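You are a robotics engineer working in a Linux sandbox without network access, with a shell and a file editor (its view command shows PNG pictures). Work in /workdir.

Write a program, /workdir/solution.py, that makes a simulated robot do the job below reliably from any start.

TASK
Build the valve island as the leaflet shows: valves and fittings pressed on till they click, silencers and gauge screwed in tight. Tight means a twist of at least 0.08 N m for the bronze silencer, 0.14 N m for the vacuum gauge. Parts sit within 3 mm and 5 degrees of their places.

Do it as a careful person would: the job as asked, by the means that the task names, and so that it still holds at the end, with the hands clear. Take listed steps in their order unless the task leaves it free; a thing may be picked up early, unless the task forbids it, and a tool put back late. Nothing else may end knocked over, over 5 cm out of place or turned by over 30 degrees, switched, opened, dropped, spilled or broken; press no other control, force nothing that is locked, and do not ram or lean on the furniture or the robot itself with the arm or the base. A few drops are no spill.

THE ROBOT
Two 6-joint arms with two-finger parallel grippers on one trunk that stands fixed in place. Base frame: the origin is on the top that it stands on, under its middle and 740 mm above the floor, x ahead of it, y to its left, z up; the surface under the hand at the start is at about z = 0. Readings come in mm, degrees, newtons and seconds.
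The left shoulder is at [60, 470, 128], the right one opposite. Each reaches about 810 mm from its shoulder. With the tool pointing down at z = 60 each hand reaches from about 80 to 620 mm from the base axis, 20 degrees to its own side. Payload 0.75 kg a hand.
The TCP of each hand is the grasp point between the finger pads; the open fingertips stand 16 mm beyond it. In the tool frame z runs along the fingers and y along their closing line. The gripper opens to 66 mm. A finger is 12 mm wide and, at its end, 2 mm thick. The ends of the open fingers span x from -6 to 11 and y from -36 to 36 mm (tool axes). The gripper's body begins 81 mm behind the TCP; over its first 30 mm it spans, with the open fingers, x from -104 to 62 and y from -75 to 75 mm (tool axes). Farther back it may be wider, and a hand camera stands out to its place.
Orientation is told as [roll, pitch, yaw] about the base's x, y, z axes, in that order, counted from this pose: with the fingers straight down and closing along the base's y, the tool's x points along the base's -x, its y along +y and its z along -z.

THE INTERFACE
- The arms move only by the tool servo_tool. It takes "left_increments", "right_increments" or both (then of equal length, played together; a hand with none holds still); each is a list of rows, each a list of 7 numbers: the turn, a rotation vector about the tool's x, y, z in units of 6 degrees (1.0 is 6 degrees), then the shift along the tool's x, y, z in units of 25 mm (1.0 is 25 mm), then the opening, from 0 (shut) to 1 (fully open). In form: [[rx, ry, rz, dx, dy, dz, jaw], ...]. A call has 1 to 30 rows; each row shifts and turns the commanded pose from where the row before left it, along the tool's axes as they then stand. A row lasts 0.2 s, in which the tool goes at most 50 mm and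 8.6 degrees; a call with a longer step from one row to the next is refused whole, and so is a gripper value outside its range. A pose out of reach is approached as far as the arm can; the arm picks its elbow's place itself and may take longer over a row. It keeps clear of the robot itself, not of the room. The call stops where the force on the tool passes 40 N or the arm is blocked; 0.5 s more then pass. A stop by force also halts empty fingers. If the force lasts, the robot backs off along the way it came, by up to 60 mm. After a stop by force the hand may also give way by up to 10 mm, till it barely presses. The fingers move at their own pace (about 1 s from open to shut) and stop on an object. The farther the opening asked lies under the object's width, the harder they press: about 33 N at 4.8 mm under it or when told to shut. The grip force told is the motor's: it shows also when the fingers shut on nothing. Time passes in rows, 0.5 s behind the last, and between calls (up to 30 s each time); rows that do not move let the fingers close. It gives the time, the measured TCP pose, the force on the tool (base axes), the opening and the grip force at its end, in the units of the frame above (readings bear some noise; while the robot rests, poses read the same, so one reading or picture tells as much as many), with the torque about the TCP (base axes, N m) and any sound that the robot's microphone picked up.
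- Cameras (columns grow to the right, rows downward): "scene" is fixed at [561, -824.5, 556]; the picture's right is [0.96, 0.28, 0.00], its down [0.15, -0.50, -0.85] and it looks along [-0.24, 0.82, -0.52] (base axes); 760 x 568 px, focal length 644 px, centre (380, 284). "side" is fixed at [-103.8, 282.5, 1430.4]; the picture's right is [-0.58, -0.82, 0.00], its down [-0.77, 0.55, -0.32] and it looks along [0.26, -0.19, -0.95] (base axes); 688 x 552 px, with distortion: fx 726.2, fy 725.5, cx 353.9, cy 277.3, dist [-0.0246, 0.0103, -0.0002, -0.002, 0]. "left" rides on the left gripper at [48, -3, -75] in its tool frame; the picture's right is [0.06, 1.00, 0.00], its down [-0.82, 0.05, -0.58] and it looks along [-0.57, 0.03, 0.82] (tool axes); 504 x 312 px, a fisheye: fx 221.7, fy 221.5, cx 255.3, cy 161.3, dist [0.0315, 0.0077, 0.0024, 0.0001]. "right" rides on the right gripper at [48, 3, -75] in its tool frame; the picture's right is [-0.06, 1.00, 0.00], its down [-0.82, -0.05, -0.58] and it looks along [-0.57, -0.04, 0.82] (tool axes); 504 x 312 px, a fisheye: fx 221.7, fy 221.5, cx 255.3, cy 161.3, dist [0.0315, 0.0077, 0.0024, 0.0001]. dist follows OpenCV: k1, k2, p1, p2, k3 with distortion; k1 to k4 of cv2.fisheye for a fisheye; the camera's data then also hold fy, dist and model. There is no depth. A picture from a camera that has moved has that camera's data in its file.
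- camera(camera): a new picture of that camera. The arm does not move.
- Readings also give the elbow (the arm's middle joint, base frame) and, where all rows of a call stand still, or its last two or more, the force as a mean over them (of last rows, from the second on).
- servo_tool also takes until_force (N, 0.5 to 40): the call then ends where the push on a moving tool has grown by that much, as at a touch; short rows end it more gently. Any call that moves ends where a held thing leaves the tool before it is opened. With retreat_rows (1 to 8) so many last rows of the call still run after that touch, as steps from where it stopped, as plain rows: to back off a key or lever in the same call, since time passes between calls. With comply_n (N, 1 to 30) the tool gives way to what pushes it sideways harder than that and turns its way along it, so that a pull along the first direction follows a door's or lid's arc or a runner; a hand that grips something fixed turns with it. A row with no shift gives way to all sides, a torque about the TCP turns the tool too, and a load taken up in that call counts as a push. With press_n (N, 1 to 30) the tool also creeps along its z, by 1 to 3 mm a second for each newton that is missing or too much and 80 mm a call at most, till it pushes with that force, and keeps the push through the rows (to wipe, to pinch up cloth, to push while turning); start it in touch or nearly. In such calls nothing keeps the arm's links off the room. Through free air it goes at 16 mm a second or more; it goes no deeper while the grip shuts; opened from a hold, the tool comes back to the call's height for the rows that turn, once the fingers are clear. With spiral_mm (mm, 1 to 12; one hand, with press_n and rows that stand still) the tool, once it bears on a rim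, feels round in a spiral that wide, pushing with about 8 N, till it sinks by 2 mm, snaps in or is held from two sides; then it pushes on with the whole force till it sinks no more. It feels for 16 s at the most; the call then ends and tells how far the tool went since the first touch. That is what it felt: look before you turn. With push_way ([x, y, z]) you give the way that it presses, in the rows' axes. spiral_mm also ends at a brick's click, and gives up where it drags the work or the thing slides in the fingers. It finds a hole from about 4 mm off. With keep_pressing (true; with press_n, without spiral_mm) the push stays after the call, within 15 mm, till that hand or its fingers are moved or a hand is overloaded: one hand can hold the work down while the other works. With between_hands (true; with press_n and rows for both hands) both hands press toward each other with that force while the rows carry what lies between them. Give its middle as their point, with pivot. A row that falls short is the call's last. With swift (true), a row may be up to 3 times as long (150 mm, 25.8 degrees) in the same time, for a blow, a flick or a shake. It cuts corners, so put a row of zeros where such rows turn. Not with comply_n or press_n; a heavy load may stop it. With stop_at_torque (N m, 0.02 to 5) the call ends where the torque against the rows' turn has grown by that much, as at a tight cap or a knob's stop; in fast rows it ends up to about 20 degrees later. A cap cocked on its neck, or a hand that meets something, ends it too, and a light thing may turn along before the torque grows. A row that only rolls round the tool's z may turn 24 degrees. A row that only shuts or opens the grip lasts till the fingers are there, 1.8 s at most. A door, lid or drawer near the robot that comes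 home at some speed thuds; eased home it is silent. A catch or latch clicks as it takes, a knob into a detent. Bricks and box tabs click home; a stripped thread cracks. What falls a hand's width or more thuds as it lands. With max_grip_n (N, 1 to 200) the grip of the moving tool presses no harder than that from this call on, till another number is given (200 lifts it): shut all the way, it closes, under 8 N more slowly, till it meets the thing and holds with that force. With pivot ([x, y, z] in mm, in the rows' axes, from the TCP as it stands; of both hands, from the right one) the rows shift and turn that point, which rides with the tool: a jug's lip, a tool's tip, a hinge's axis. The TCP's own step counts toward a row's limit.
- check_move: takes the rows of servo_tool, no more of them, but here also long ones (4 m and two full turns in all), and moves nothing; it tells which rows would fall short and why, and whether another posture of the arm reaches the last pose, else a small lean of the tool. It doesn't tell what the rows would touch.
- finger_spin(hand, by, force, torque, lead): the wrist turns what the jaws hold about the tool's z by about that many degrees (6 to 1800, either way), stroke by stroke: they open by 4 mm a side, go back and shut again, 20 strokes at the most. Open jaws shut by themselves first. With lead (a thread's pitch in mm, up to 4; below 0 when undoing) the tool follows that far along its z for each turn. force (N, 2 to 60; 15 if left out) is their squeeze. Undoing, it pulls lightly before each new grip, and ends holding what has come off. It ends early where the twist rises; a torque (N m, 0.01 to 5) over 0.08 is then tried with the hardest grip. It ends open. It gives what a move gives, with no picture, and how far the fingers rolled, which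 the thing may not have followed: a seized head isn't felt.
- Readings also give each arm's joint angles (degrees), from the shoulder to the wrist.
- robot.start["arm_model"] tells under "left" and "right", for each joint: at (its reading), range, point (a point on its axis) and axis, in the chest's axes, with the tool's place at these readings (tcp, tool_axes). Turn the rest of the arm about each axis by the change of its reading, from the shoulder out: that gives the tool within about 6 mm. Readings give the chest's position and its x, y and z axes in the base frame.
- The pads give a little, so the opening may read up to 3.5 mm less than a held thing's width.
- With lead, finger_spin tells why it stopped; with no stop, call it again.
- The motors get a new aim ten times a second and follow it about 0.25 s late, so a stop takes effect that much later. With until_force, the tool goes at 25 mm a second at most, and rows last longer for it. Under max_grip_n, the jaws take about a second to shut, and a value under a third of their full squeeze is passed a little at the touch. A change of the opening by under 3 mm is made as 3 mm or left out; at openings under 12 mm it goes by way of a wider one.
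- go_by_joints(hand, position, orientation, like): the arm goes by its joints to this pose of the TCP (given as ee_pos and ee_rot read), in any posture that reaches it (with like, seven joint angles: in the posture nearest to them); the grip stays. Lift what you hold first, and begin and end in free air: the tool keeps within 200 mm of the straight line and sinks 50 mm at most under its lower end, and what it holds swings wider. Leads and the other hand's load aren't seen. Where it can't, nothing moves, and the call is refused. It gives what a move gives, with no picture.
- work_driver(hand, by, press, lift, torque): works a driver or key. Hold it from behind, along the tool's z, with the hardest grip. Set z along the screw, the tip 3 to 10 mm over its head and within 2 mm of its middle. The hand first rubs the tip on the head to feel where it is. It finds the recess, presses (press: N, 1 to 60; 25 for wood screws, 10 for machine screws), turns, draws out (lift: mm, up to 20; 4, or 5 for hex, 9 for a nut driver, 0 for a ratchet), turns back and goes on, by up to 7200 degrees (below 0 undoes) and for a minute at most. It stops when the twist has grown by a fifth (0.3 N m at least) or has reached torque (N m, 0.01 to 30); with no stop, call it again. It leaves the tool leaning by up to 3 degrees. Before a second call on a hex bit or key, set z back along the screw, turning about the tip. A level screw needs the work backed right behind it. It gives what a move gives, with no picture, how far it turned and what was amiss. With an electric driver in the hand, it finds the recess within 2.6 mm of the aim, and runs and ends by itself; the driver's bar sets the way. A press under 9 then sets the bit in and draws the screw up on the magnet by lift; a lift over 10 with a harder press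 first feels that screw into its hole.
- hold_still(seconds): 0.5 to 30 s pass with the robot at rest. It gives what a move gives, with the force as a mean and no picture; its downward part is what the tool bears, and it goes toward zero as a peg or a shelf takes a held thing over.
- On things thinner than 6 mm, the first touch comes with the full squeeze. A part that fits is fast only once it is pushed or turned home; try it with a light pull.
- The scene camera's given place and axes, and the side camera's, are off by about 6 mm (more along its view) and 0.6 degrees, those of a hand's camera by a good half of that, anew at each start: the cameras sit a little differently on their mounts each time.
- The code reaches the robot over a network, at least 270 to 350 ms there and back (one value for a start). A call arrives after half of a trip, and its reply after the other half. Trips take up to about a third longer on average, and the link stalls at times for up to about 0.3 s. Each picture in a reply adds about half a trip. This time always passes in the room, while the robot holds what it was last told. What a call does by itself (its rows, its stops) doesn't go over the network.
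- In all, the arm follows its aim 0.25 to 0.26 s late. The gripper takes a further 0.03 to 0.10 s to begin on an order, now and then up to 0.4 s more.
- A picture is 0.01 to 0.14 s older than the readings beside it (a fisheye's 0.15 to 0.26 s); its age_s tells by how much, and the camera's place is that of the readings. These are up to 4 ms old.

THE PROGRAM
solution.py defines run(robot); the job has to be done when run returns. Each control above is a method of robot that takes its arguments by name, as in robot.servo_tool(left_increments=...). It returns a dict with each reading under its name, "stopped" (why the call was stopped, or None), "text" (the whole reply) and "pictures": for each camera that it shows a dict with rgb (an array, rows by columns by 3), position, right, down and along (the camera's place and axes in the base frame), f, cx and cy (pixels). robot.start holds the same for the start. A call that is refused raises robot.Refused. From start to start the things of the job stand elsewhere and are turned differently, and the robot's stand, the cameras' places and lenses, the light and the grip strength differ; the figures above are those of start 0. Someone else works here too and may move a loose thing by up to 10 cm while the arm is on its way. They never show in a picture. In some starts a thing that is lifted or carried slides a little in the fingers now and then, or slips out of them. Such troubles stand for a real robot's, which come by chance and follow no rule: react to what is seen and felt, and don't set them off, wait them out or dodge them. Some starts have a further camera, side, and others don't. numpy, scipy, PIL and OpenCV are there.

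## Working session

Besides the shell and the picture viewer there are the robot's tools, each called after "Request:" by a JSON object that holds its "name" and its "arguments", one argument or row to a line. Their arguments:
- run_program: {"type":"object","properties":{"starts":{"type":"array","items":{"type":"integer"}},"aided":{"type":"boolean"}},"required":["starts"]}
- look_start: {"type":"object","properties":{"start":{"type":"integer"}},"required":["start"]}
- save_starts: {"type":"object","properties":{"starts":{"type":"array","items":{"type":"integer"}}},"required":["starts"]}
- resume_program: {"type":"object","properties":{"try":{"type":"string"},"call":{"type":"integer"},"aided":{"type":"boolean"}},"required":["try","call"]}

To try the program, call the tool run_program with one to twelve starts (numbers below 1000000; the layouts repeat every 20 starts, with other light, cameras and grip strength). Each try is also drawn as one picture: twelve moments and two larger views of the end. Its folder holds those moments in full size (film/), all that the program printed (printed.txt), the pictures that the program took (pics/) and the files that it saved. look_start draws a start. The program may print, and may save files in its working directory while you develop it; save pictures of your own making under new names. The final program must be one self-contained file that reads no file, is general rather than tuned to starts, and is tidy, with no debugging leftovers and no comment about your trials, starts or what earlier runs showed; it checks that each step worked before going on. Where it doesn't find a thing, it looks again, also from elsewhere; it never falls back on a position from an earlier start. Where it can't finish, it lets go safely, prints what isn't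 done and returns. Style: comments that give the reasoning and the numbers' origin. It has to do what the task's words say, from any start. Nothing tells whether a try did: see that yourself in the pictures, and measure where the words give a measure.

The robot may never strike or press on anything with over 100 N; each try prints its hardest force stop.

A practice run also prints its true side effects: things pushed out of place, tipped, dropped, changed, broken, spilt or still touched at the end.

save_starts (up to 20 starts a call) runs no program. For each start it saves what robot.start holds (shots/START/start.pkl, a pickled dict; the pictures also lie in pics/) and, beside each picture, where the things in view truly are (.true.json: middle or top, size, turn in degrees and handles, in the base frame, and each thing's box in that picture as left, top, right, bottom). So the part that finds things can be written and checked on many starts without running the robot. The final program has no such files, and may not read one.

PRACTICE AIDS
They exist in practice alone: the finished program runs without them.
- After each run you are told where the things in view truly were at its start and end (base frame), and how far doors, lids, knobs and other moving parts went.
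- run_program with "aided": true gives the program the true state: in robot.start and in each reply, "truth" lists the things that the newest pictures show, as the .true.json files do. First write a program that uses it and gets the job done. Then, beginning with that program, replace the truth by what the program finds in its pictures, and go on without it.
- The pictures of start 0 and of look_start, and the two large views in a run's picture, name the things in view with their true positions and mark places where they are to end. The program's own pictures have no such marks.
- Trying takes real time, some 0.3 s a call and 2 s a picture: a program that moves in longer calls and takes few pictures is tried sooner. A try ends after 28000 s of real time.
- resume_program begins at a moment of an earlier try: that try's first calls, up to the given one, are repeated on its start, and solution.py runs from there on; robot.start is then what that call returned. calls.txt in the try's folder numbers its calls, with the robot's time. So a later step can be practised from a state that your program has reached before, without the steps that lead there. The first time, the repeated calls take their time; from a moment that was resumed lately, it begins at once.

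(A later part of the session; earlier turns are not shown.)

View /workdir/tmp/a.png

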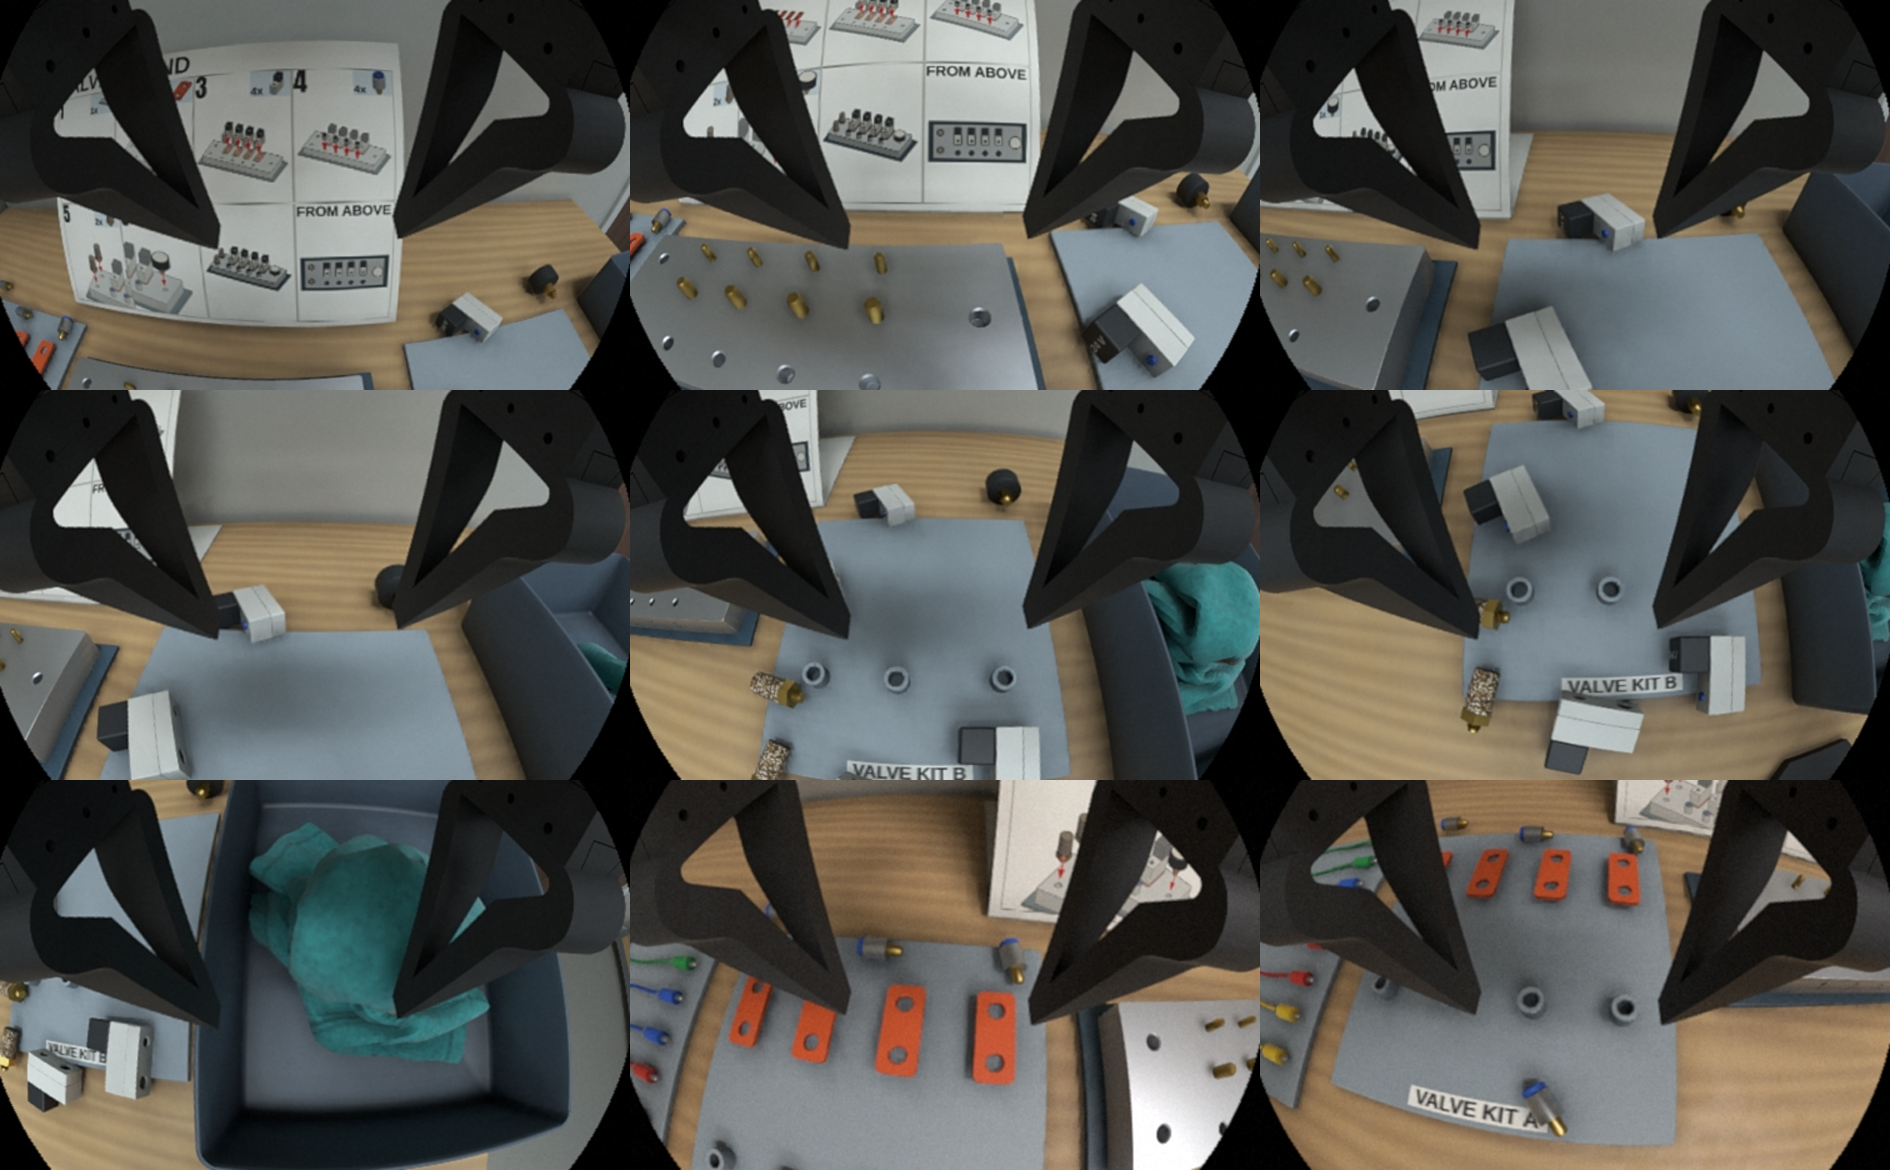

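View /workdir/tmp/b.png

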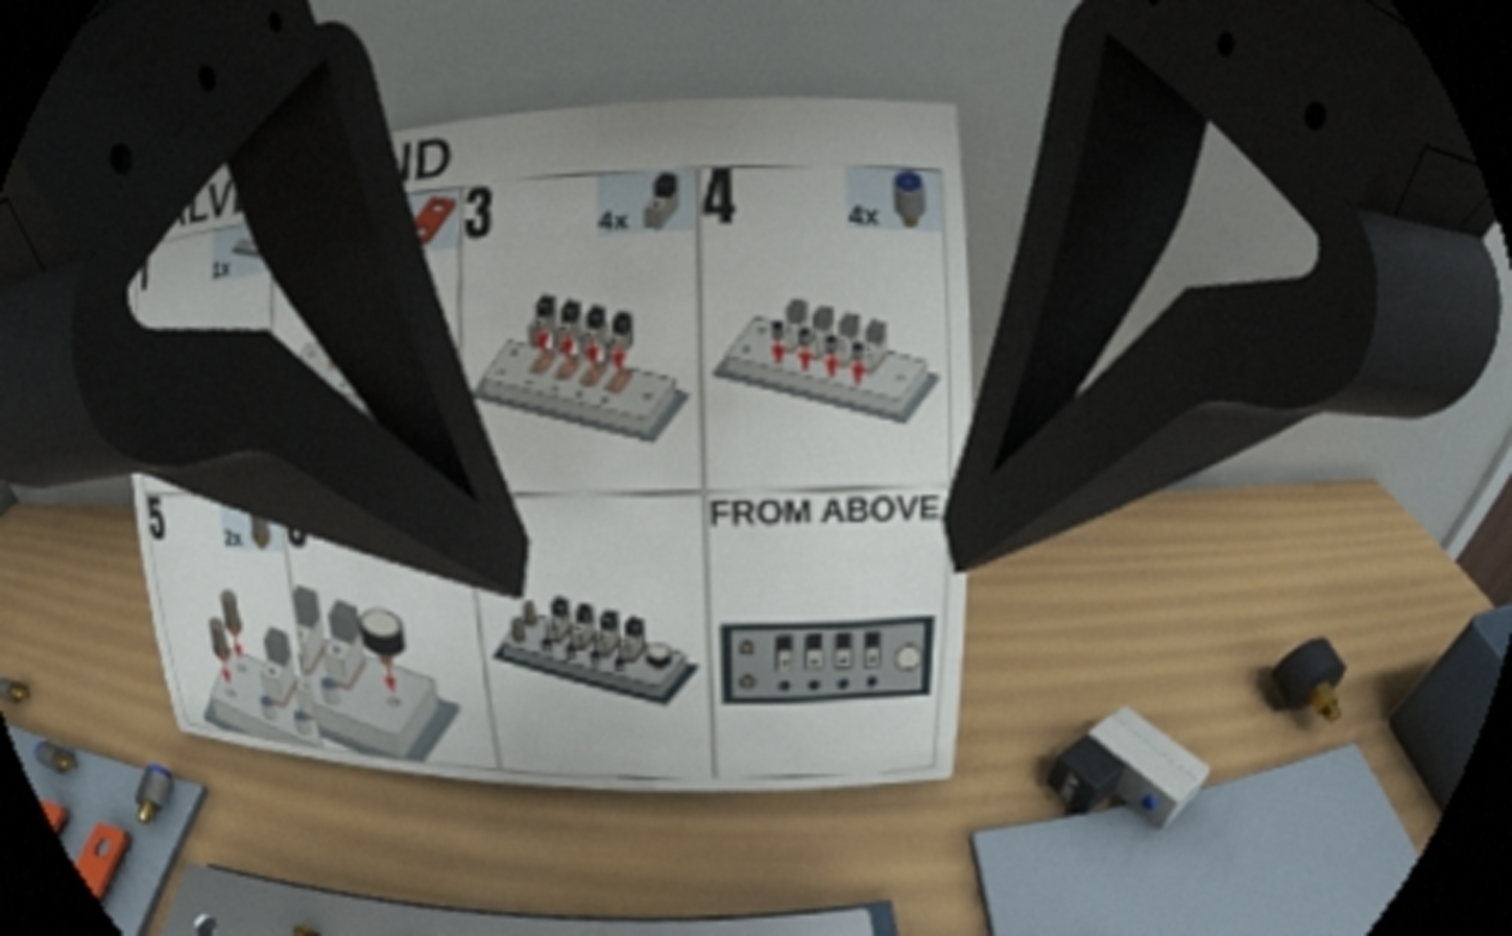

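```bash
cd /workdir
cat > dev/kin0.py <<'E'
import numpy as np, time, os, pickle, sys
from scipy.spatial.transform import Rotation as Rot
R0=np.diag([-1.,1,-1])
def rpy(r): return Rot.from_euler('xyz',r,degrees=True).as_matrix()@R0
def Rz(a): a=np.radians(a); c,s=np.cos(a),np.sin(a); return np.array([[c,-s,0],[s,c,0],[0,0,1.]])
def Ry(a): a=np.radians(a); c,s=np.cos(a),np.sin(a); return np.array([[c,0,s],[0,1.,0],[-s,0,c]])
def Rx(a): a=np.radians(a); c,s=np.cos(a),np.sin(a); return np.array([[1.,0,0],[0,c,-s],[0,s,c]])
SG={'left':-1,'right':1}
def shoulder(h): return np.array([60,-470.*SG[h],128])
UP=np.array([59.55,0,300]); FORE=300.; HAND=199.7
LO=np.array([-175,-104,2,-175,-105,-175.]); HI=np.array([175,70,178,175,126,175.])
def fk(h,q):
    s=SG[h]; A=Rz(s*q[0]); F=A@Ry(q[1]+q[2]); R=F@Rz(s*q[3])@Ry(q[4])@Rz(s*q[5])
    return shoulder(h)+A@Ry(q[1])@UP+F[:,2]*FORE+R[:,2]*HAND,R
def ik(h,p,R,near=None):
    s=SG[h]; w=p-R[:,2]*HAND-shoulder(h); az=np.degrees(np.arctan2(w[1],w[0])); r=np.hypot(w[0],w[1]); d=np.linalg.norm(w)
    a=np.linalg.norm(UP); off=np.degrees(np.arctan2(UP[0],UP[2]))
    c=(d*d-a*a-FORE**2)/(2*a*FORE)
    if abs(c)>1: return None
    bend=np.degrees(np.arccos(c))
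    q2=np.degrees(np.arctan2(r,w[2])-np.arctan2(FORE*np.sin(np.radians(bend)),a+FORE*c))-off
    q3=bend+off
    M=(Rz(az)@Ry(q2+q3)).T@R
    q5=np.degrees(np.arccos(np.clip(M[2,2],-1,1))); q4=np.degrees(np.arctan2(M[1,2],M[0,2])); q6=np.degrees(np.arctan2(M[2,1],-M[2,0]))
    qa=np.array([s*az,q2,q3,s*q4,q5,s*q6])
    if near is None: return qa
    wrap=lambda x:(x+180)%360-180
    qb=np.array([s*az,q2,q3,wrap(s*q4+180),-q5,wrap(s*q6+180)])
    return qa if np.abs(qa-near).sum()<=np.abs(qb-near).sum() else qb
def look(azim,tilt,spin=0):
    """tool z leaning by tilt toward azimuth; spin 0: the camera on the near (lower) side"""
    return Rz(azim)@Ry(-tilt)@R0@Rz(spin)
LOG=[]
class Arm:
    def __init__(s,robot,h):
        s.r=robot; s.h=h; s.o=robot.start; s.sync(); s.jaw=s.o[h+'_finger_gap']/66
        s.jaw=min(1,s.jaw+0.01)
    def sync(s):
        s.p=np.array(s.o[s.h+'_ee_pos'],float); s.R=rpy(s.o[s.h+'_ee_rot'])
    @property
    def q(s): return np.delete(s.o[s.h+'_joint angles'],2)
    def call(s,rows,**k):
        t=time.time()
        s.o=o=s.r.servo_tool(**{s.h+'_increments':[[float(x) for x in r] for r in rows]},**k)
        return o
    def go(s,p,R,jaw=None,step=30,turn=7,rest=0,quiet=False,**k):
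        if jaw is not None: s.jaw=jaw
        p=np.array(p,float)
        rv=Rot.from_matrix(s.R.T@R).as_rotvec(degrees=True)
        n=int(max(1,np.ceil(np.linalg.norm(p-s.p)/step),np.ceil(np.linalg.norm(rv)/turn)))
        rows=[]; Rc=s.R; d=(p-s.p)/n
        for i in range(n):
            rows.append([*(rv/n/6),*(Rc.T@d/25),s.jaw]); Rc=Rc@Rot.from_rotvec(rv/n,degrees=True).as_matrix()
        rows+=[[0,0,0,0,0,0,s.jaw]]*rest
        for i in range(0,len(rows),30): o=s.call(rows[i:i+30],**k)
        s.p=p; s.R=R
        LOG.append(dict(kind='go',h=s.h,p=p,R=R,o={k:v for k,v in o.items() if k!='pictures'}))
        if not quiet or o['stopped']: print('go',s.h,p.round(1),n,'->',o[s.h+'_ee_pos'],o[s.h+'_ee_rot'],o[s.h+'_contact_force'],o[s.h+'_finger_gap'],o['stopped'],o['clock'])
        if o['stopped']: s.sync()
        return o
    def cam(s,name=None):
        o=s.r.camera(camera=name or s.h)
        LOG.append(dict(kind='cam',h=name or s.h,pic=o['pictures'][name or s.h],truth=o.get('truth'),o={k:v for k,v in s.o.items() if k!='pictures'}))
        return o
def save(): pickle.dump(LOG,open('log.pkl','wb'))
E
cat > tmp/t.py <<'E'
import sys; sys.path.insert(0,'dev')
from kin0 import *
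import glob
for i in range(0,20,3):
    s=pickle.load(open(f'shots/{i}/start.pkl','rb'))
    for h in ['left','right']:
        m=s['arm_model'][h]; q=np.delete(m['at'],2); p,R=fk(h,q)
        print(h,(p-[0,0,128]-m['tcp']).round(2),(p-s[h+'_ee_pos']).round(2),Rot.from_matrix(R.T@np.array(m['tool_axes']).T).as_rotvec(degrees=True).round(2),(ik(h,p,R)-q).round(3).max())
        c=s['pictures'][h]; Rr=rpy(s[h+'_ee_rot']); print('   cam',(Rr.T@(c['position']-s[h+'_ee_pos'])).round(1),(Rr.T@c['right']).round(3),(Rr.T@c['along']).round(3),c['f'],c['fy'],c['cx'],c['cy'],c['dist'],c['rgb'].shape)
E
python3 tmp/t.py
```

```text
left [-0.11 -0.09 -0.  ] [-0.11 -0.09 -0.  ] [-0.   -0.05 -0.05] 0.0
   cam [ 48.7  -2.4 -74.5] [0.061 0.998 0.002] [-0.574  0.034  0.818] 221.7 221.5 255.3 161.3 [0.0315 0.0077 0.0024 0.0001] (312, 504, 3)
right [-0.12  0.01  0.04] [-0.22 -0.29  0.14] [-0.   -0.04  0.05] 0.0
   cam [ 47.8   2.7 -73.9] [-0.06   0.998  0.002] [-0.575 -0.036  0.818] 221.7 221.5 255.3 161.3 [0.0315 0.0077 0.0024 0.0001] (312, 504, 3)
left [-0.09 -0.03 -0.02] [0.11 0.07 0.08] [ 0.   -0.04 -0.05] 0.0
   cam [ 49.   -2.7 -74.7] [0.06  0.998 0.001] [-0.574  0.034  0.818] 221.7 221.5 255.3 161.3 [0.0315 0.0077 0.0024 0.0001] (312, 504, 3)
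right [-0.08 -0.03  0.04] [-0.18  0.07  0.14] [-0.   -0.04  0.04] -0.0
   cam [ 48.1   3.2 -73.6] [-0.059  0.998  0.001] [-0.574 -0.035  0.818] 221.7 221.5 255.3 161.3 [0.0315 0.0077 0.0024 0.0001] (312, 504, 3)
left [-0.11  0.02 -0.03] [-0.01 -0.18 -0.23] [ 0.   -0.05 -0.05] 0.0
   cam [ 47.   -2.8 -74.3] [0.06  0.998 0.   ] [-0.573  0.034  0.819] 221.7 221.5 255.3 161.3 [0.0315 0.0077 0.0024 0.0001] (312, 504, 3)
right [-0.08 -0.02  0.04] [-0.18  0.08  0.24] [-0.01 -0.04  0.05] 0.0
   cam [ 48.3   2.7 -74. ] [-0.059  0.998 -0.001] [-0.573 -0.033  0.819] 221.7 221.5 255.3 161.3 [0.0315 0.0077 0.0024 0.0001] (312, 504, 3)
left [-0.07  0.03 -0.02] [-0.07  0.13  0.08] [-0.01 -0.04 -0.05] 0.0
   cam [ 48.8  -2.5 -74.7] [ 0.059  0.998 -0.002] [-0.574  0.035  0.818] 221.7 221.5 255.3 161.3 [0.0315 0.0077 0.0024 0.0001] (312, 504, 3)
right [-0.06 -0.01  0.03] [-0.26 -0.01 -0.07] [ 0.   -0.05  0.04] 0.0
   cam [ 48.    3.  -73.6] [-0.06   0.998 -0.001] [-0.574 -0.034  0.818] 221.7 221.5 255.3 161.3 [0.0315 0.0077 0.0024 0.0001] (312, 504, 3)
left [-0.14  0.01  0.01] [-0.14  0.01  0.11] [-0.   -0.04 -0.05] 0.0
   cam [ 48.6  -1.8 -74.7] [ 0.058  0.998 -0.   ] [-0.574  0.034  0.818] 221.7 221.5 255.3 161.3 [0.0315 0.0077 0.0024 0.0001] (312, 504, 3)
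right [-0.04 -0.03 -0.04] [-0.04 -0.13  0.06] [-0.01 -0.05  0.05] 0.0
   cam [ 47.8   2.7 -73.6] [-0.06   0.998 -0.   ] [-0.574 -0.034  0.818] 221.7 221.5 255.3 161.3 [0.0315 0.0077 0.0024 0.0001] (312, 504, 3)
left [-0.04 -0.04 -0.01] [-0.14  0.06 -0.21] [-0.01 -0.04 -0.04] 0.0
   cam [ 48.8  -2.5 -74.4] [ 0.06   0.998 -0.001] [-0.574  0.035  0.818] 221.7 221.5 255.3 161.3 [0.0315 0.0077 0.0024 0.0001] (312, 504, 3)
right [-0.03  0.02  0.05] [-0.03  0.12  0.05] [ 0.   -0.05  0.04] 0.0
   cam [ 47.7   3.1 -74. ] [-0.059  0.998 -0.001] [-0.575 -0.033  0.818] 221.7 221.5 255.3 161.3 [0.0315 0.0077 0.0024 0.0001] (312, 504, 3)
left [-0.12  0.    0.08] [-0.22 -0.1  -0.02] [-0.   -0.04 -0.05] 0.0
   cam [ 48.9  -3.9 -74.5] [0.061 0.998 0.   ] [-0.574  0.035  0.818] 221.7 221.5 255.3 161.3 [0.0315 0.0077 0.0024 0.0001] (312, 504, 3)
right [-0.06  0.03 -0.01] [-0.26 -0.07 -0.01] [ 0.   -0.04  0.04] -0.0
   cam [ 48.1   3.1 -73.7] [-0.06   0.998 -0.   ] [-0.573 -0.034  0.819] 221.7 221.5 255.3 161.3 [0.0315 0.0077 0.0024 0.0001] (312, 504, 3)
```

```bash
cd /workdir; cat > dev/e1.py <<'E'
def run(robot):
    rng=np.random.default_rng(1)
    m=[t for t in robot.start['truth'] if t['name']=='manifold block'][0]; c=np.array(m['centre'])
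    A={h:Arm(robot,h) for h in ('left','right')}
    A['left'].go([280,350,220],look(0,0))
    for h in ('right','left'):
        a=A[h]; s=SG[h]; n=0; poses=[]
        while len(poses)<22:
            R=look(s*rng.uniform(-20,110),rng.uniform(-25,45),rng.uniform(-60,60) if rng.random()<.7 else 180+rng.uniform(-30,30))
            along=R@np.array([-0.574,0,0.818]); aim=np.array([c[0]+rng.uniform(-30,30),c[1]-s*rng.uniform(-60,120),36])
            if along[2]>-0.45: continue
            p=aim-along*rng.uniform(130,230)-R@np.array([48,0,-75.])
            q=ik(h,p,R)
            if q is None or q[2]<25 or (q<LO+15).any() or (q>HI-8).any() or q[4]<20: continue
            body=np.array([p+R@np.array([x,y,z]) for x in (-104,62) for y in (-75,75) for z in (-81,-120)])
            if p[2]<85 or body[:,2].min()<90 or body[:,0].max()>480 or p[0]>450: continue
            poses.append((q[5],p,R))
        poses.sort(key=lambda t:t[0])
        for _,p,R in poses:
            a.go(a.p+[0,0,25],a.R,quiet=True)
            a.go(p,R,rest=1); a.cam()
        a.go([280,-s*350,220],look(0,0))
    # small steps: how the arm follows
    a=A['right']
    a.go([380,-100,120],look(30,20))
    for d in [(2,0,0)]*6+[(-2,0,0)]*8+[(0,2,0)]*6+[(0,-2,0)]*8+[(0,0,2)]*6+[(0,0,-2)]*8:
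        a.go(a.p+d,a.R)
    save()
E
cat dev/kin0.py dev/e1.py > solution.py
```

```text
(no output)
```

Request:
{"name": "run_program", "arguments": {
  "starts": [0,4],
  "aided": true
}}

```text
start 0: the program ran to its end; ended at 196 s after 178 calls; force stops 1, the hardest at 43 N; side effects: soft tote is still touched; picture: runs/003_start0/film.png
truly, at the start (base frame, mm): manifold block middle [401.0, 42.0, 25.0], turned -88.0 degrees; valve seal middle [430.0, 433.0, 18.0], turned -90.0 degrees; valve seal middle [430.0, 377.0, 18.0], turned -90.0 degrees; valve seal middle [430.0, 321.0, 18.0], turned -90.0 degrees; valve seal middle [430.0, 265.0, 18.0], turned -90.0 degrees; solenoid valve middle [386.0, -184.0, 19.0], turned 108.0 degrees; push-in fitting middle [524.0, 449.0, 8.0], turned -91.0 degrees; solenoid valve middle [509.0, -233.0, 18.0], turned 0.0 degrees; push-in fitting middle [483.0, 252.0, 16.0], turned 174.0 degrees; solenoid valve middle [255.0, -334.0, 19.0], turned 99.0 degrees; push-in fitting middle [486.0, 345.0, 16.0], turned -112.0 degrees; solenoid valve middle [216.0, -250.0, 15.0], turned 180.0 degrees; push-in fitting middle [258.0, 304.0, 16.0], turned -142.0 degrees; bronze silencer middle [240.0, -172.0, 18.0], turned 76.0 degrees; bronze silencer middle [304.0, -169.0, 18.0], turned 170.0 degrees; vacuum gauge middle [532.0, -374.0, 21.0], turned 90.0 degrees
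truly, at the end (base frame, mm): manifold block middle [401.0, 42.0, 25.0], turned -88.0 degrees; valve seal middle [430.0, 433.0, 18.0], turned -90.0 degrees; valve seal middle [430.0, 377.0, 18.0], turned -90.0 degrees; valve seal middle [430.0, 321.0, 18.0], turned -90.0 degrees; valve seal middle [430.0, 265.0, 18.0], turned -90.0 degrees; solenoid valve middle [386.0, -184.0, 19.0], turned 108.0 degrees; push-in fitting middle [524.0, 449.0, 8.0], turned -91.0 degrees; push-in fitting middle [483.0, 252.0, 16.0], turned 174.0 degrees; solenoid valve middle [255.0, -334.0, 19.0], turned 99.0 degrees; push-in fitting middle [486.0, 345.0, 16.0], turned -112.0 degrees; solenoid valve middle [216.0, -250.0, 15.0], turned 180.0 degrees; push-in fitting middle [258.0, 304.0, 16.0], turned -142.0 degrees; bronze silencer middle [240.0, -172.0, 18.0], turned 76.0 degrees; bronze silencer middle [304.0, -169.0, 18.0], turned 170.0 degrees; vacuum gauge middle [532.0, -374.0, 21.0], turned 90.0 degrees; soft goods tote middle [359.0, -567.0, 45.0], turned -98.0 degrees
] 65.9 None 173.1
go right [ 535.6 -445.3   34.8] 1 -> [537.2, -443.9, 35.5] [-32.7, -0.4, -87.7] [-4.6, 0.8, -1.1] 65.9 None 174.2
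go right [ 535.6 -447.3   34.8] 1 -> [537.4, -444.8, 35.9] [-32.7, -0.4, -87.8] [-5.0, 0.0, -0.1] 65.9 None 175.2
go right [ 535.6 -449.3   34.8] 1 -> [537.3, -447.0, 35.8] [-32.7, -0.5, -87.9] [1.8, 0.2, 0.4] 65.9 None 176.3
go right [ 535.6 -451.3   34.8] 1 -> [537.5, -449.7, 35.4] [-32.7, -0.5, -87.9] [2.2, 0.8, 0.7] 65.9 None 177.3
go right [ 535.6 -453.3   34.8] 1 -> [537.4, -451.1, 35.2] [-32.7, -0.4, -87.9] [5.1, 0.2, 0.3] 65.9 None 178.4
go right [ 535.6 -455.3   34.8] 1 -> [537.2, -453.3, 35.3] [-32.8, -0.4, -87.8] [2.8, 0.8, 1.0] 65.9 None 179.4
go right [ 535.6 -457.3   34.8] 1 -> [537.1, -453.4, 35.3] [-32.8, -0.3, -87.7] [6.9, 0.6, 2.6] 65.9 None 180.5
go right [ 535.6 -459.3   34.8] 1 -> [537.1, -453.7, 35.0] [-32.7, -0.1, -87.4] [10.5, 2.1, 7.6] 65.9 None 181.6
go right [ 535.6 -459.3   36.8] 1 -> [537.1, -453.7, 35.1] [-32.7, -0.1, -87.3] [8.2, 1.8, 4.8] 65.9 None 182.6
go right [ 535.6 -459.3   38.8] 1 -> [537.0, -453.8, 35.2] [-32.7, -0.1, -87.3] [6.2, 2.0, 2.2] 65.9 None 183.7
go right [ 535.6 -459.3   40.8] 1 -> [535.6, -456.5, 36.1] [-33.3, -0.2, -87.5] [-2.7, -0.6, -0.8] 65.9 None 184.7
go right [ 535.6 -459.3   42.8] 1 -> [534.9, -456.3, 37.0] [-33.6, -0.2, -87.6] [-2.9, -0.6, -0.9] 65.9 None 185.8
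go right [ 535.6 -459.3   44.8] 1 -> [534.8, -456.4, 37.3] [-33.6, -0.2, -87.6] [0.6, 0.2, -0.9] 65.9 None 186.8
go right [ 535.6 -459.3   46.8] 1 -> [534.5, -456.9, 40.0] [-33.8, -0.2, -87.6] [-4.1, -0.9, -1.5] 65.9 None 187.9
go right [ 535.6 -459.3   44.8] 1 -> [534.6, -456.9, 40.3] [-33.7, -0.2, -87.6] [0.0, 0.7, -0.2] 65.9 None 188.9
go right [ 535.6 -459.3   42.8] 1 -> [535.0, -457.0, 40.1] [-33.6, -0.2, -87.6] [1.8, -0.4, 0.1] 65.9 None 190.0
go right [ 535.6 -459.3   40.8] 1 -> [535.8, -456.9, 38.6] [-33.3, -0.3, -87.6] [4.7, 1.3, 0.1] 65.9 None 191.1
go right [ 535.6 -459.3   38.8] 1 -> [536.3, -456.9, 38.2] [-33.1, -0.3, -87.6] [3.1, 0.5, 0.6] 65.9 None 192.1
go right [ 535.6 -459.3   36.8] 1 -> [536.2, -457.1, 37.0] [-33.0, -0.3, -87.7] [5.8, 1.4, 1.7] 65.9 None 193.2
go right [ 535.6 -459.3   34.8] 1 -> [536.3, -457.1, 35.3] [-32.9, -0.4, -87.7] [5.1, 1.4, 2.9] 65.9 None 194.2
go right [ 535.6 -459.3   32.8] 1 -> [536.4, -457.0, 35.0] [-32.8, -0.4, -87.7] [4.0, 0.8, 3.8] 65.9 None 195.2
go right [ 535.6 -459.3   30.8] 1 -> [536.5, -457.0, 34.9] [-32.8, -0.4, -87.7] [6.0, -0.4, 7.0] 65.6 None 196.3

start 4: the program ran to its end; ended at 202 s after 178 calls; force stops 0; side effects: none; picture: runs/003_start4/film.png
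truly, at the start (base frame, mm): manifold block middle [403.0, -11.0, 25.0], turned -90.0 degrees; valve seal middle [427.0, 383.0, 18.0], turned -95.0 degrees; valve seal middle [421.0, 327.0, 18.0], turned -95.0 degrees; valve seal middle [416.0, 272.0, 18.0], turned -95.0 degrees; valve seal middle [411.0, 216.0, 18.0], turned -95.0 degrees; solenoid valve middle [486.0, -416.0, 17.0], turned 0.0 degrees; push-in fitting middle [478.0, 374.0, 16.0], turned 120.0 degrees; solenoid valve middle [249.0, -248.0, 19.0], turned 5.0 degrees; push-in fitting middle [228.0, 131.0, 8.0], turned -69.0 degrees; solenoid valve middle [396.0, -411.0, 19.0], turned -90.0 degrees; push-in fitting middle [226.0, 203.0, 16.0], turned -48.0 degrees; solenoid valve middle [379.0, -242.0, 19.0], turned 61.0 degrees; push-in fitting middle [473.0, 228.0, 16.0], turned 156.0 degrees; bronze silencer middle [231.0, -357.0, 18.0], turned 111.0 degrees; bronze silencer middle [235.0, -304.0, 18.0], turned -108.0 degrees; vacuum gauge middle [314.0, -372.0, 29.0], turned -56.0 degrees
truly, at the end (base frame, mm): manifold block middle [403.0, -11.0, 25.0], turned -90.0 degrees; valve seal middle [427.0, 383.0, 18.0], turned -95.0 degrees; valve seal middle [421.0, 327.0, 18.0], turned -95.0 degrees; valve seal middle [416.0, 272.0, 18.0], turned -95.0 degrees; valve seal middle [411.0, 216.0, 18.0], turned -95.0 degrees; solenoid valve middle [486.0, -416.0, 17.0], turned 0.0 degrees; push-in fitting middle [478.0, 374.0, 16.0], turned 120.0 degrees; solenoid valve middle [249.0, -248.0, 19.0], turned 5.0 degrees; push-in fitting middle [228.0, 131.0, 8.0], turned -69.0 degrees; solenoid valve middle [396.0, -411.0, 19.0], turned -90.0 degrees; push-in fitting middle [226.0, 203.0,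 16.0], turned -48.0 degrees; solenoid valve middle [379.0, -242.0, 19.0], turned 61.0 degrees; push-in fitting middle [473.0, 228.0, 16.0], turned 156.0 degrees; bronze silencer middle [231.0, -357.0, 18.0], turned 111.0 degrees; bronze silencer middle [235.0, -304.0, 18.0], turned -108.0 degrees; vacuum gauge middle [314.0, -372.0, 29.0], turned -56.0 degrees
.1, 48.7] [-23.0, -23.5, -90.4] [-3.4, 0.1, -0.4] 66.1 None 177.6
go right [376. -90. 120.] 1 -> [570.6, -475.3, 29.5] [-25.6, -23.8, -89.4] [6.6, 0.6, -1.9] 66.1 None 178.6
go right [376. -92. 120.] 1 -> [568.8, -475.3, 31.2] [-25.5, -23.9, -89.5] [5.9, 2.2, -1.2] 66.1 None 179.7
go right [376. -94. 120.] 1 -> [567.6, -474.7, 31.0] [-25.5, -23.9, -89.6] [7.4, 0.7, -1.0] 66.1 None 180.8
go right [376. -96. 120.] 1 -> [565.9, -473.4, 32.6] [-25.5, -23.9, -89.7] [6.4, 1.1, -0.7] 66.1 None 181.9
go right [376. -98. 120.] 1 -> [565.3, -471.8, 32.2] [-25.5, -23.9, -89.6] [7.0, 0.3, -1.3] 66.1 None 183.1
go right [ 376. -100.  120.] 1 -> [563.5, -470.8, 33.7] [-25.5, -23.9, -89.6] [7.5, 0.7, -0.8] 66.1 None 184.2
go right [ 376. -102.  120.] 1 -> [561.7, -469.8, 34.4] [-25.5, -23.9, -89.7] [7.7, 0.6, 0.5] 66.1 None 185.2
go right [ 376. -104.  120.] 1 -> [560.3, -469.0, 34.1] [-25.5, -23.9, -89.7] [7.7, 1.5, -0.4] 66.1 None 186.3
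go right [ 376. -104.  122.] 1 -> [561.3, -468.5, 38.0] [-25.0, -23.8, -90.0] [-1.0, -0.6, -1.3] 66.1 None 187.4
go right [ 376. -104.  124.] 1 -> [562.8, -468.0, 44.8] [-24.5, -23.7, -90.2] [-2.7, -0.1, -0.6] 66.1 None 188.5
go right [ 376. -104.  126.] 1 -> [564.6, -467.6, 50.9] [-23.9, -23.6, -90.5] [-2.5, -0.5, -0.4] 66.1 None 189.6
go right [ 376. -104.  128.] 1 -> [565.8, -467.4, 58.1] [-23.3, -23.6, -90.7] [-5.7, -0.8, -1.0] 66.1 None 190.7
go right [ 376. -104.  130.] 1 -> [566.7, -467.2, 61.9] [-23.0, -23.5, -90.8] [-6.0, -0.4, 0.3] 66.1 None 191.8
go right [ 376. -104.  132.] 1 -> [567.8, -467.0, 64.5] [-23.0, -23.6, -90.8] [-5.3, -0.3, -0.9] 66.1 None 192.8
go right [ 376. -104.  130.] 1 -> [567.9, -467.2, 63.2] [-23.1, -23.6, -90.7] [1.3, 0.1, 1.0] 66.1 None 193.9
go right [ 376. -104.  128.] 1 -> [565.9, -467.7, 53.8] [-24.1, -23.8, -90.2] [4.0, 0.3, 0.5] 66.1 None 195.0
go right [ 376. -104.  126.] 1 -> [564.5, -467.7, 47.1] [-24.7, -23.8, -89.9] [4.2, 0.7, 0.2] 66.1 None 196.0
go right [ 376. -104.  124.] 1 -> [562.4, -467.9, 39.1] [-25.4, -23.9, -89.6] [7.7, 1.1, -0.4] 66.1 None 197.1
go right [ 376. -104.  122.] 1 -> [561.1, -467.9, 36.5] [-25.6, -23.9, -89.6] [7.6, 1.3, -1.3] 66.1 None 198.2
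go right [ 376. -104.  120.] 1 -> [560.8, -467.9, 34.7] [-25.5, -23.9, -89.6] [7.2, 0.2, -0.8] 66.1 None 199.3
go right [ 376. -104.  118.] 1 -> [560.5, -468.0, 33.0] [-25.5, -23.9, -89.6] [8.3, 1.4, -0.9] 66.1 None 200.3
go right [ 376. -104.  116.] 1 -> [559.0, -468.0, 31.9] [-25.5, -23.9, -89.6] [6.7, 0.4, -0.5] 66.1 None 201.4
```

```bash
cd /workdir; head -52 runs/003_start0/printed.txt | cut -c1-170; python3 - <<'E'
import pickle,numpy as np,sys
sys.path.insert(0,'dev')
from kin0 import *
L=pickle.load(open('runs/003_start4/log.pkl','rb'))
last=''
for e in L:
    if e['kind']=='go':
        h=e['h']; d=np.linalg.norm(e['p']-e['o'][h+'_ee_pos'])
        if d>15: print(e['o']['text']); print(e['p'],ik(h,e['p'],e['R']),last); break
        last=e['o'][h+'_joint angles']
E
```

```text
go left [280. 350. 220.] 6 -> [280.9, 348.1, 219.8] [0.1, 0.6, 0.2] [1.4, -0.8, 1.3] 65.9 None 2.0
go right [432.4 -27.8 107.9] 24 -> [407.3, -46.8, 152.5] [16.2, 17.4, -113.3] [-2.3, -3.2, -0.1] 65.9 None 7.5
go right [427.3 -35.2  91.9] 2 -> [408.9, -44.8, 166.1] [15.3, 15.1, -115.3] [-3.0, -4.7, -1.5] 65.9 None 10.1
go right [411.4 -38.5  91.2] 8 -> [407.6, -44.6, 186.5] [15.0, 14.9, -116.2] [-2.3, -3.5, -1.1] 65.9 None 12.8
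go right [381.9 -37.2 124.5] 10 -> [401.8, -35.7, 211.9] [14.9, 15.2, -116.6] [-4.0, -5.0, -3.0] 65.9 None 15.4
go right [365.6   5.1  89.3] 3 -> [419.0, -64.9, 150.2] [2.8, 22.4, -125.8] [3.5, 4.7, -0.8] 65.9 None 18.6
go right [333.1 -63.1 144.4] 3 -> [410.8, -73.1, 173.0] [2.4, 22.7, -126.2] [-1.3, 0.0, -1.7] 65.9 None 21.2
go right [363.3 -73.5  95.9] 5 -> [396.9, -41.7, 145.0] [-17.3, 7.5, -118.2] [-5.4, -4.4, -2.1] 65.9 None 24.9
go right [311.7 -88.7 145.6] 6 -> [415.1, -52.7, 167.7] [-12.2, 13.9, -133.3] [5.5, 3.1, 1.8] 65.9 None 28.1
go right [319.9  -7.2 147. ] 3 -> [417.6, -129.5, 145.2] [-13.4, 15.7, -132.1] [3.7, 3.0, 0.4] 65.9 None 31.3
go right [343.7 -90.9 121.2] 4 -> [391.9, -81.6, 166.1] [-13.9, 12.8, -135.4] [-3.5, -2.9, -1.3] 65.9 None 34.5
go right [342.5 -15.2 139.8] 3 -> [410.2, -154.4, 146.1] [-15.1, 14.2, -140.5] [3.3, 2.2, 1.0] 65.9 None 37.7
go right [305.8  20.4  97.3] 4 -> [453.9, -165.0, 110.2] [-26.8, 6.6, -127.4] [-5.9, -1.4, -0.8] 65.9 None 41.1
go right [299.5  63.6 106.2] 3 -> [468.0, -205.7, 89.0] [-25.6, -2.5, -144.4] [4.3, 2.3, 1.3] 65.9 None 44.3
go right [320.9 -81.1  97.2] 6 -> [448.3, -174.4, 113.0] [-21.4, -3.6, -148.9] [0.3, -1.0, -2.2] 65.9 None 47.3
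go right [351.6   7.5  96.9] 4 -> [447.5, -252.1, 73.2] [-29.8, 1.7, -154.2] [3.6, 1.5, -1.0] 65.9 None 50.7
go right [362.3 -47.6  94.1] 3 -> [425.8, -217.8, 97.3] [-26.5, -1.2, -162.8] [4.2, 1.6, 0.7] 65.9 None 53.8
go right [290.9  23.1  96.9] 5 -> [516.3, -250.6, 81.4] [-12.6, -11.6, -139.6] [-7.1, -2.2, -1.3] 65.9 None 57.3
go right [301.3  24.9 118.3] 7 -> [513.9, -267.3, 82.2] [-17.4, -14.1, -154.7] [6.4, 1.9, 0.0] 65.9 None 60.5
go right [386.5 -45.2 117. ] 11 -> [518.8, -276.6, 102.6] [-17.4, -14.2, -155.0] [0.1, 0.6, -1.8] 65.9 None 63.2
go right [410.1 -26.9  99.7] 2 -> [514.6, -284.7, 62.7] [-16.3, -13.6, -156.8] [6.2, 2.1, 0.3] 65.9 None 66.2
go right [367.1 -39.1 146.1] 2 -> [535.3, -285.5, 95.0] [-16.0, -11.1, -157.2] [4.8, 0.9, 1.7] 65.9 None 68.8
go right [398.1 -15.  162.4] 3 -> [554.0, -290.6, 92.6] [-20.9, -15.0, -150.8] [-1.5, -0.5, 0.1] 65.9 None 71.6
go right [ 280. -350.  220.] 14 -> [493.2, -327.0, 172.3] [-36.1, -5.6, -121.2] [6.6, 1.7, 1.6] 65.9 None 74.0
go left [387.2  19.  147.1] 21 -> [372.0, 67.3, 158.8] [-7.2, 29.4, 116.9] [-2.3, 2.9, -1.1] 65.9 None 79.7
go left [399.4  45.8  92.3] 4 -> [377.3, 65.4, 174.3] [-5.1, 29.9, 119.5] [1.1, -2.6, 1.7] 65.9 None 82.3
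go left [416.1 124.4 123.1] 7 -> [373.2, 64.7, 187.2] [-4.0, 28.5, 120.0] [-0.7, 0.8, -1.9] 65.9 None 84.9
go left [387.6 217.8 110.1] 11 -> [372.8, 58.8, 215.7] [-4.1, 29.0, 119.6] [-1.7, 2.5, -1.5] 65.9 None 87.6
go left [399.8 220.6 132.3] 3 -> [363.8, 66.0, 229.3] [-4.0, 28.4, 119.3] [2.0, -1.0, -0.1] 65.9 None 90.2
go left [384.6 181.2 136.4] 3 -> [356.2, 103.2, 220.9] [-14.5, 45.8, 108.3] [2.8, -2.8, 1.8] 65.9 None 93.4
go left [361.  158.8 101.5] 8 -> [370.0, 125.1, 195.0] [7.3, 7.4, 130.7] [-3.1, 4.0, -2.0] 65.9 None 97.4
go left [394.8 117.8 120.3] 6 -> [323.1, 146.6, 181.3] [-12.4, 36.2, 112.4] [4.0, -3.6, 1.0] 65.9 None 101.2
go left [399.8 101.6  92.4] 4 -> [316.3, 145.1, 154.5] [5.2, 19.9, 123.5] [-2.8, 2.4, -0.3] 65.9 None 104.6
go left [341.6 168.6 124.2] 3 -> [381.4, 139.7, 219.9] [7.4, 19.9, 133.9] [-2.8, 2.3, -2.0] 65.9 None 107.8
go left [354.8 130.6 105.3] 2 -> [365.8, 151.4, 174.8] [8.1, 25.9, 137.1] [3.3, -1.2, 0.4] 65.9 None 110.8
go left [341.4 157.9 141.6] 3 -> [375.9, 151.3, 222.7] [17.4, 36.0, 148.6] [3.0, -2.1, 1.0] 65.9 None 114.0
go left [333.6  95.6  92.7] 4 -> [377.2, 180.0, 155.0] [21.7, 20.3, 153.8] [-0.5, -1.6, 1.8] 65.9 None 117.5
go left [341.4  18.5 123.9] 4 -> [347.5, 226.6, 141.1] [20.8, 28.4, 161.4] [3.5, -0.5, 0.1] 65.9 None 120.5
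go left [337.4 150.9 136.2] 5 -> [338.8, 240.1, 159.6] [21.1, 28.1, 161.4] [0.1, 0.1, -1.6] 65.9 None 123.1
go left [329.1  70.7  91.9] 6 -> [350.6, 287.5, 92.7] [30.9, 11.3, 132.0] [-3.9, 0.8, 0.1] 65.9 None 126.9
go left [312.5 140.2  93.9] 7 -> [363.0, 258.9, 123.8] [18.1, -0.6, 155.8] [-1.9, 1.3, -0.4] 65.9 None 130.4
go left [333.  144.1 126.6] 5 -> [361.0, 272.3, 139.3] [21.3, 0.3, 160.4] [3.5, -0.9, 0.1] 65.9 None 133.2
go left [339.6  60.2 103.6] 4 -> [386.5, 333.2, 86.1] [5.1, -6.6, 155.8] [-3.0, 2.1, 0.5] 65.9 None 136.6
go left [291.7  25.2 100.6] 3 -> [400.0, 343.0, 101.9] [4.7, -8.5, 157.1] [-3.3, 1.0, -0.3] 65.9 None 139.3
go left [361.7 151.4 129.5] 12 -> [400.4, 356.6, 116.6] [4.6, -9.4, 158.7] [2.9, -1.8, 0.6] 65.9 None 141.9
go left [386.1  26.3  87. ] 6 -> [419.7, 358.2, 130.3] [5.4, -10.9, 159.8] [-3.3, 1.1, -0.8] 65.9 None 144.5
go left [280. 350. 220.] 16 -> [165.9, 456.5, 319.4] [13.5, 6.9, 62.9] [0.2, -0.2, -2.5] 65.9 None 148.9
go right [ 380. -100.  120.] 10 -> [539.6, -455.3, 34.8] [-33.2, -0.5, -87.5] [0.5, 0.5, -0.3] 61.0 stopped in row 10 (right hand): the force on the tool passed its limit
go right [ 541.6 -455.3   34.8] 1 -> [542.7, -454.6, 40.0] [-32.4, -0.6, -87.8] [-7.8, -0.9, -0.8] 65.9 None 152.9
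go right [ 543.6 -455.3   34.8] 1 -> [545.0, -454.5, 40.1] [-32.4, -0.6, -87.8] [-8.2, -0.3, -1.0] 65.9 None 154.0
go right [ 545.6 -455.3   34.8] 1 -> [546.4, -454.6, 39.7] [-32.4, -0.6, -87.8] [-8.5, 0.7, -0.2] 65.9 None 155.0
go right [ 547.6 -455.3   34.8] 1 -> [548.5, -454.4, 40.4] [-32.4, -0.6, -87.8] [-8.7, 0.9, -0.9] 65.9 None 156.1
clock: 8.0
left_ee_pos: [280.9, 349.6, 218.3]
left_ee_rot: [-0.1, 0.6, -0.2]
left_contact_force: [2.0, -1.5, 0.2]
left_torque: [0.01, 0.03, -0.04]
left_finger_gap: 66.1
left_grip_force: 0.1
left_joint angles: [28.2, -19.9, 0.0, 112.3, 0.4, 88.2, 28.0]
left_elbow: [19.2, 492.2, 430.1]
right_ee_pos: [383.8, -94.9, 157.5]
right_ee_rot: [11.1, 11.4, -118.7]
right_contact_force: [-1.0, -0.2, 0.8]
right_torque: [-0.06, 0.05, -0.02]
right_finger_gap: 66.1
right_grip_force: 0.2
right_joint angles: [52.9, 18.9, 0.0, 79.3, -10.0, 69.2, 175.2]
right_elbow: [152.9, -347.0, 393.0]
right hand out of reach, approached as far as the arm can: row 19 (row 19: joint 6 at its end (1 is at the shoulder); short by 9.0 mm and 6.0 degrees)
right joints allow a turn about the tool's z of: [0.0, -350.0]
chest position: [0.1, 0.1, 128.1]
chest axes: [[1.0, 0.0, 0.0], [0.0, 1.0, 0.0], [0.0, 0.0, 1.0]]
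[429.2602137  -88.24215522  91.88632956] [  52.04625845   31.53529878   72.21386906  -17.66372406   68.48770006
 -133.3556753 ] [59.9, 14.7, 0.0, 55.3, 0.2, 110.3, 59.9]
```

```bash
cd /workdir; cat >> dev/kin0.py <<'E'
def euler(R): return [float(v) for v in Rot.from_matrix(R@R0).as_euler('xyz',degrees=True)]
def goq(s,p,R,jaw=None,rest=0,**k):
    if jaw is not None: s.jaw=jaw
    qa=ik(s.h,s.p,s.R,s.q); qb=ik(s.h,np.array(p,float),R)
    n=1
    while True:
        P=[fk(s.h,qa+(qb-qa)*i/n) for i in range(n+1)]
        rows=[[*(Rot.from_matrix(a[1].T@b[1]).as_rotvec(degrees=True)/6),*(a[1].T@(b[0]-a[0])/25),s.jaw] for a,b in zip(P,P[1:])]
        r=np.array(rows)
        if np.linalg.norm(r[:,:3],axis=1).max()*6<8 and np.linalg.norm(r[:,3:6],axis=1).max()*25<35: break
        n+=1
    rows+=[[0,0,0,0,0,0,s.jaw]]*rest
    for i in range(0,len(rows),30): o=s.call(rows[i:i+30],**k)
    s.p=np.array(p,float); s.R=R
    LOG.append(dict(kind='go',h=s.h,p=s.p,R=R,q0=qa,o={k:v for k,v in o.items() if k!='pictures'}))
    print('goq',s.h,s.p.round(1),n,'->',(o[s.h+'_ee_pos']-s.p).round(1),(s.q-qb).round(2),o[s.h+'_contact_force'],o['stopped'],o['clock'])
    if o['stopped'] or 'out of reach' in o['text']: print(o['text']); s.sync()
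    return o
def byjoints(s,p,R):
    q=ik(s.h,np.array(p,float),R)
    s.o=o=s.r.go_by_joints(hand=s.h,position=[float(x) for x in p],orientation=euler(R),like=[float(x) for x in np.insert(q,2,0)])
    s.p=np.array(p,float); s.R=R
    LOG.append(dict(kind='go',h=s.h,p=s.p,R=R,o={k:v for k,v in o.items() if k!='pictures'}))
    print('byj',s.h,s.p.round(1),'->',(o[s.h+'_ee_pos']-s.p).round(1),(s.q-q).round(2),o[s.h+'_contact_force'],o['stopped'],o['clock'])
Arm.goq=goq; Arm.byjoints=byjoints
E
python3 - <<'E'
s=open('dev/e1.py').read()
s=s.replace("A['left'].go([280,350,220],look(0,0))","A['left'].byjoints([280,350,220],look(0,0)); A['right'].byjoints([300,-200,220],look(0,0))")
s=s.replace("a.go(p,R,rest=1)","a.goq(p,R,rest=1)").replace("a.go([280,-s*350,220]","a.goq([280,-s*350,220]").replace("a.go([380,-100,120]","a.goq([380,-100,120]").replace("a.go(a.p+d,a.R)","a.goq(a.p+d,a.R)")
s=s.replace("            a.go(a.p+[0,0,25],a.R,quiet=True)\n","").replace("    save()","    save(); print(' '*3000)")
s=s.replace("q[2]<25","q[2]<35")
open('dev/e1.py','w').write(s)
E
cat dev/kin0.py dev/e1.py > solution.py
```

```text
(no output)
```

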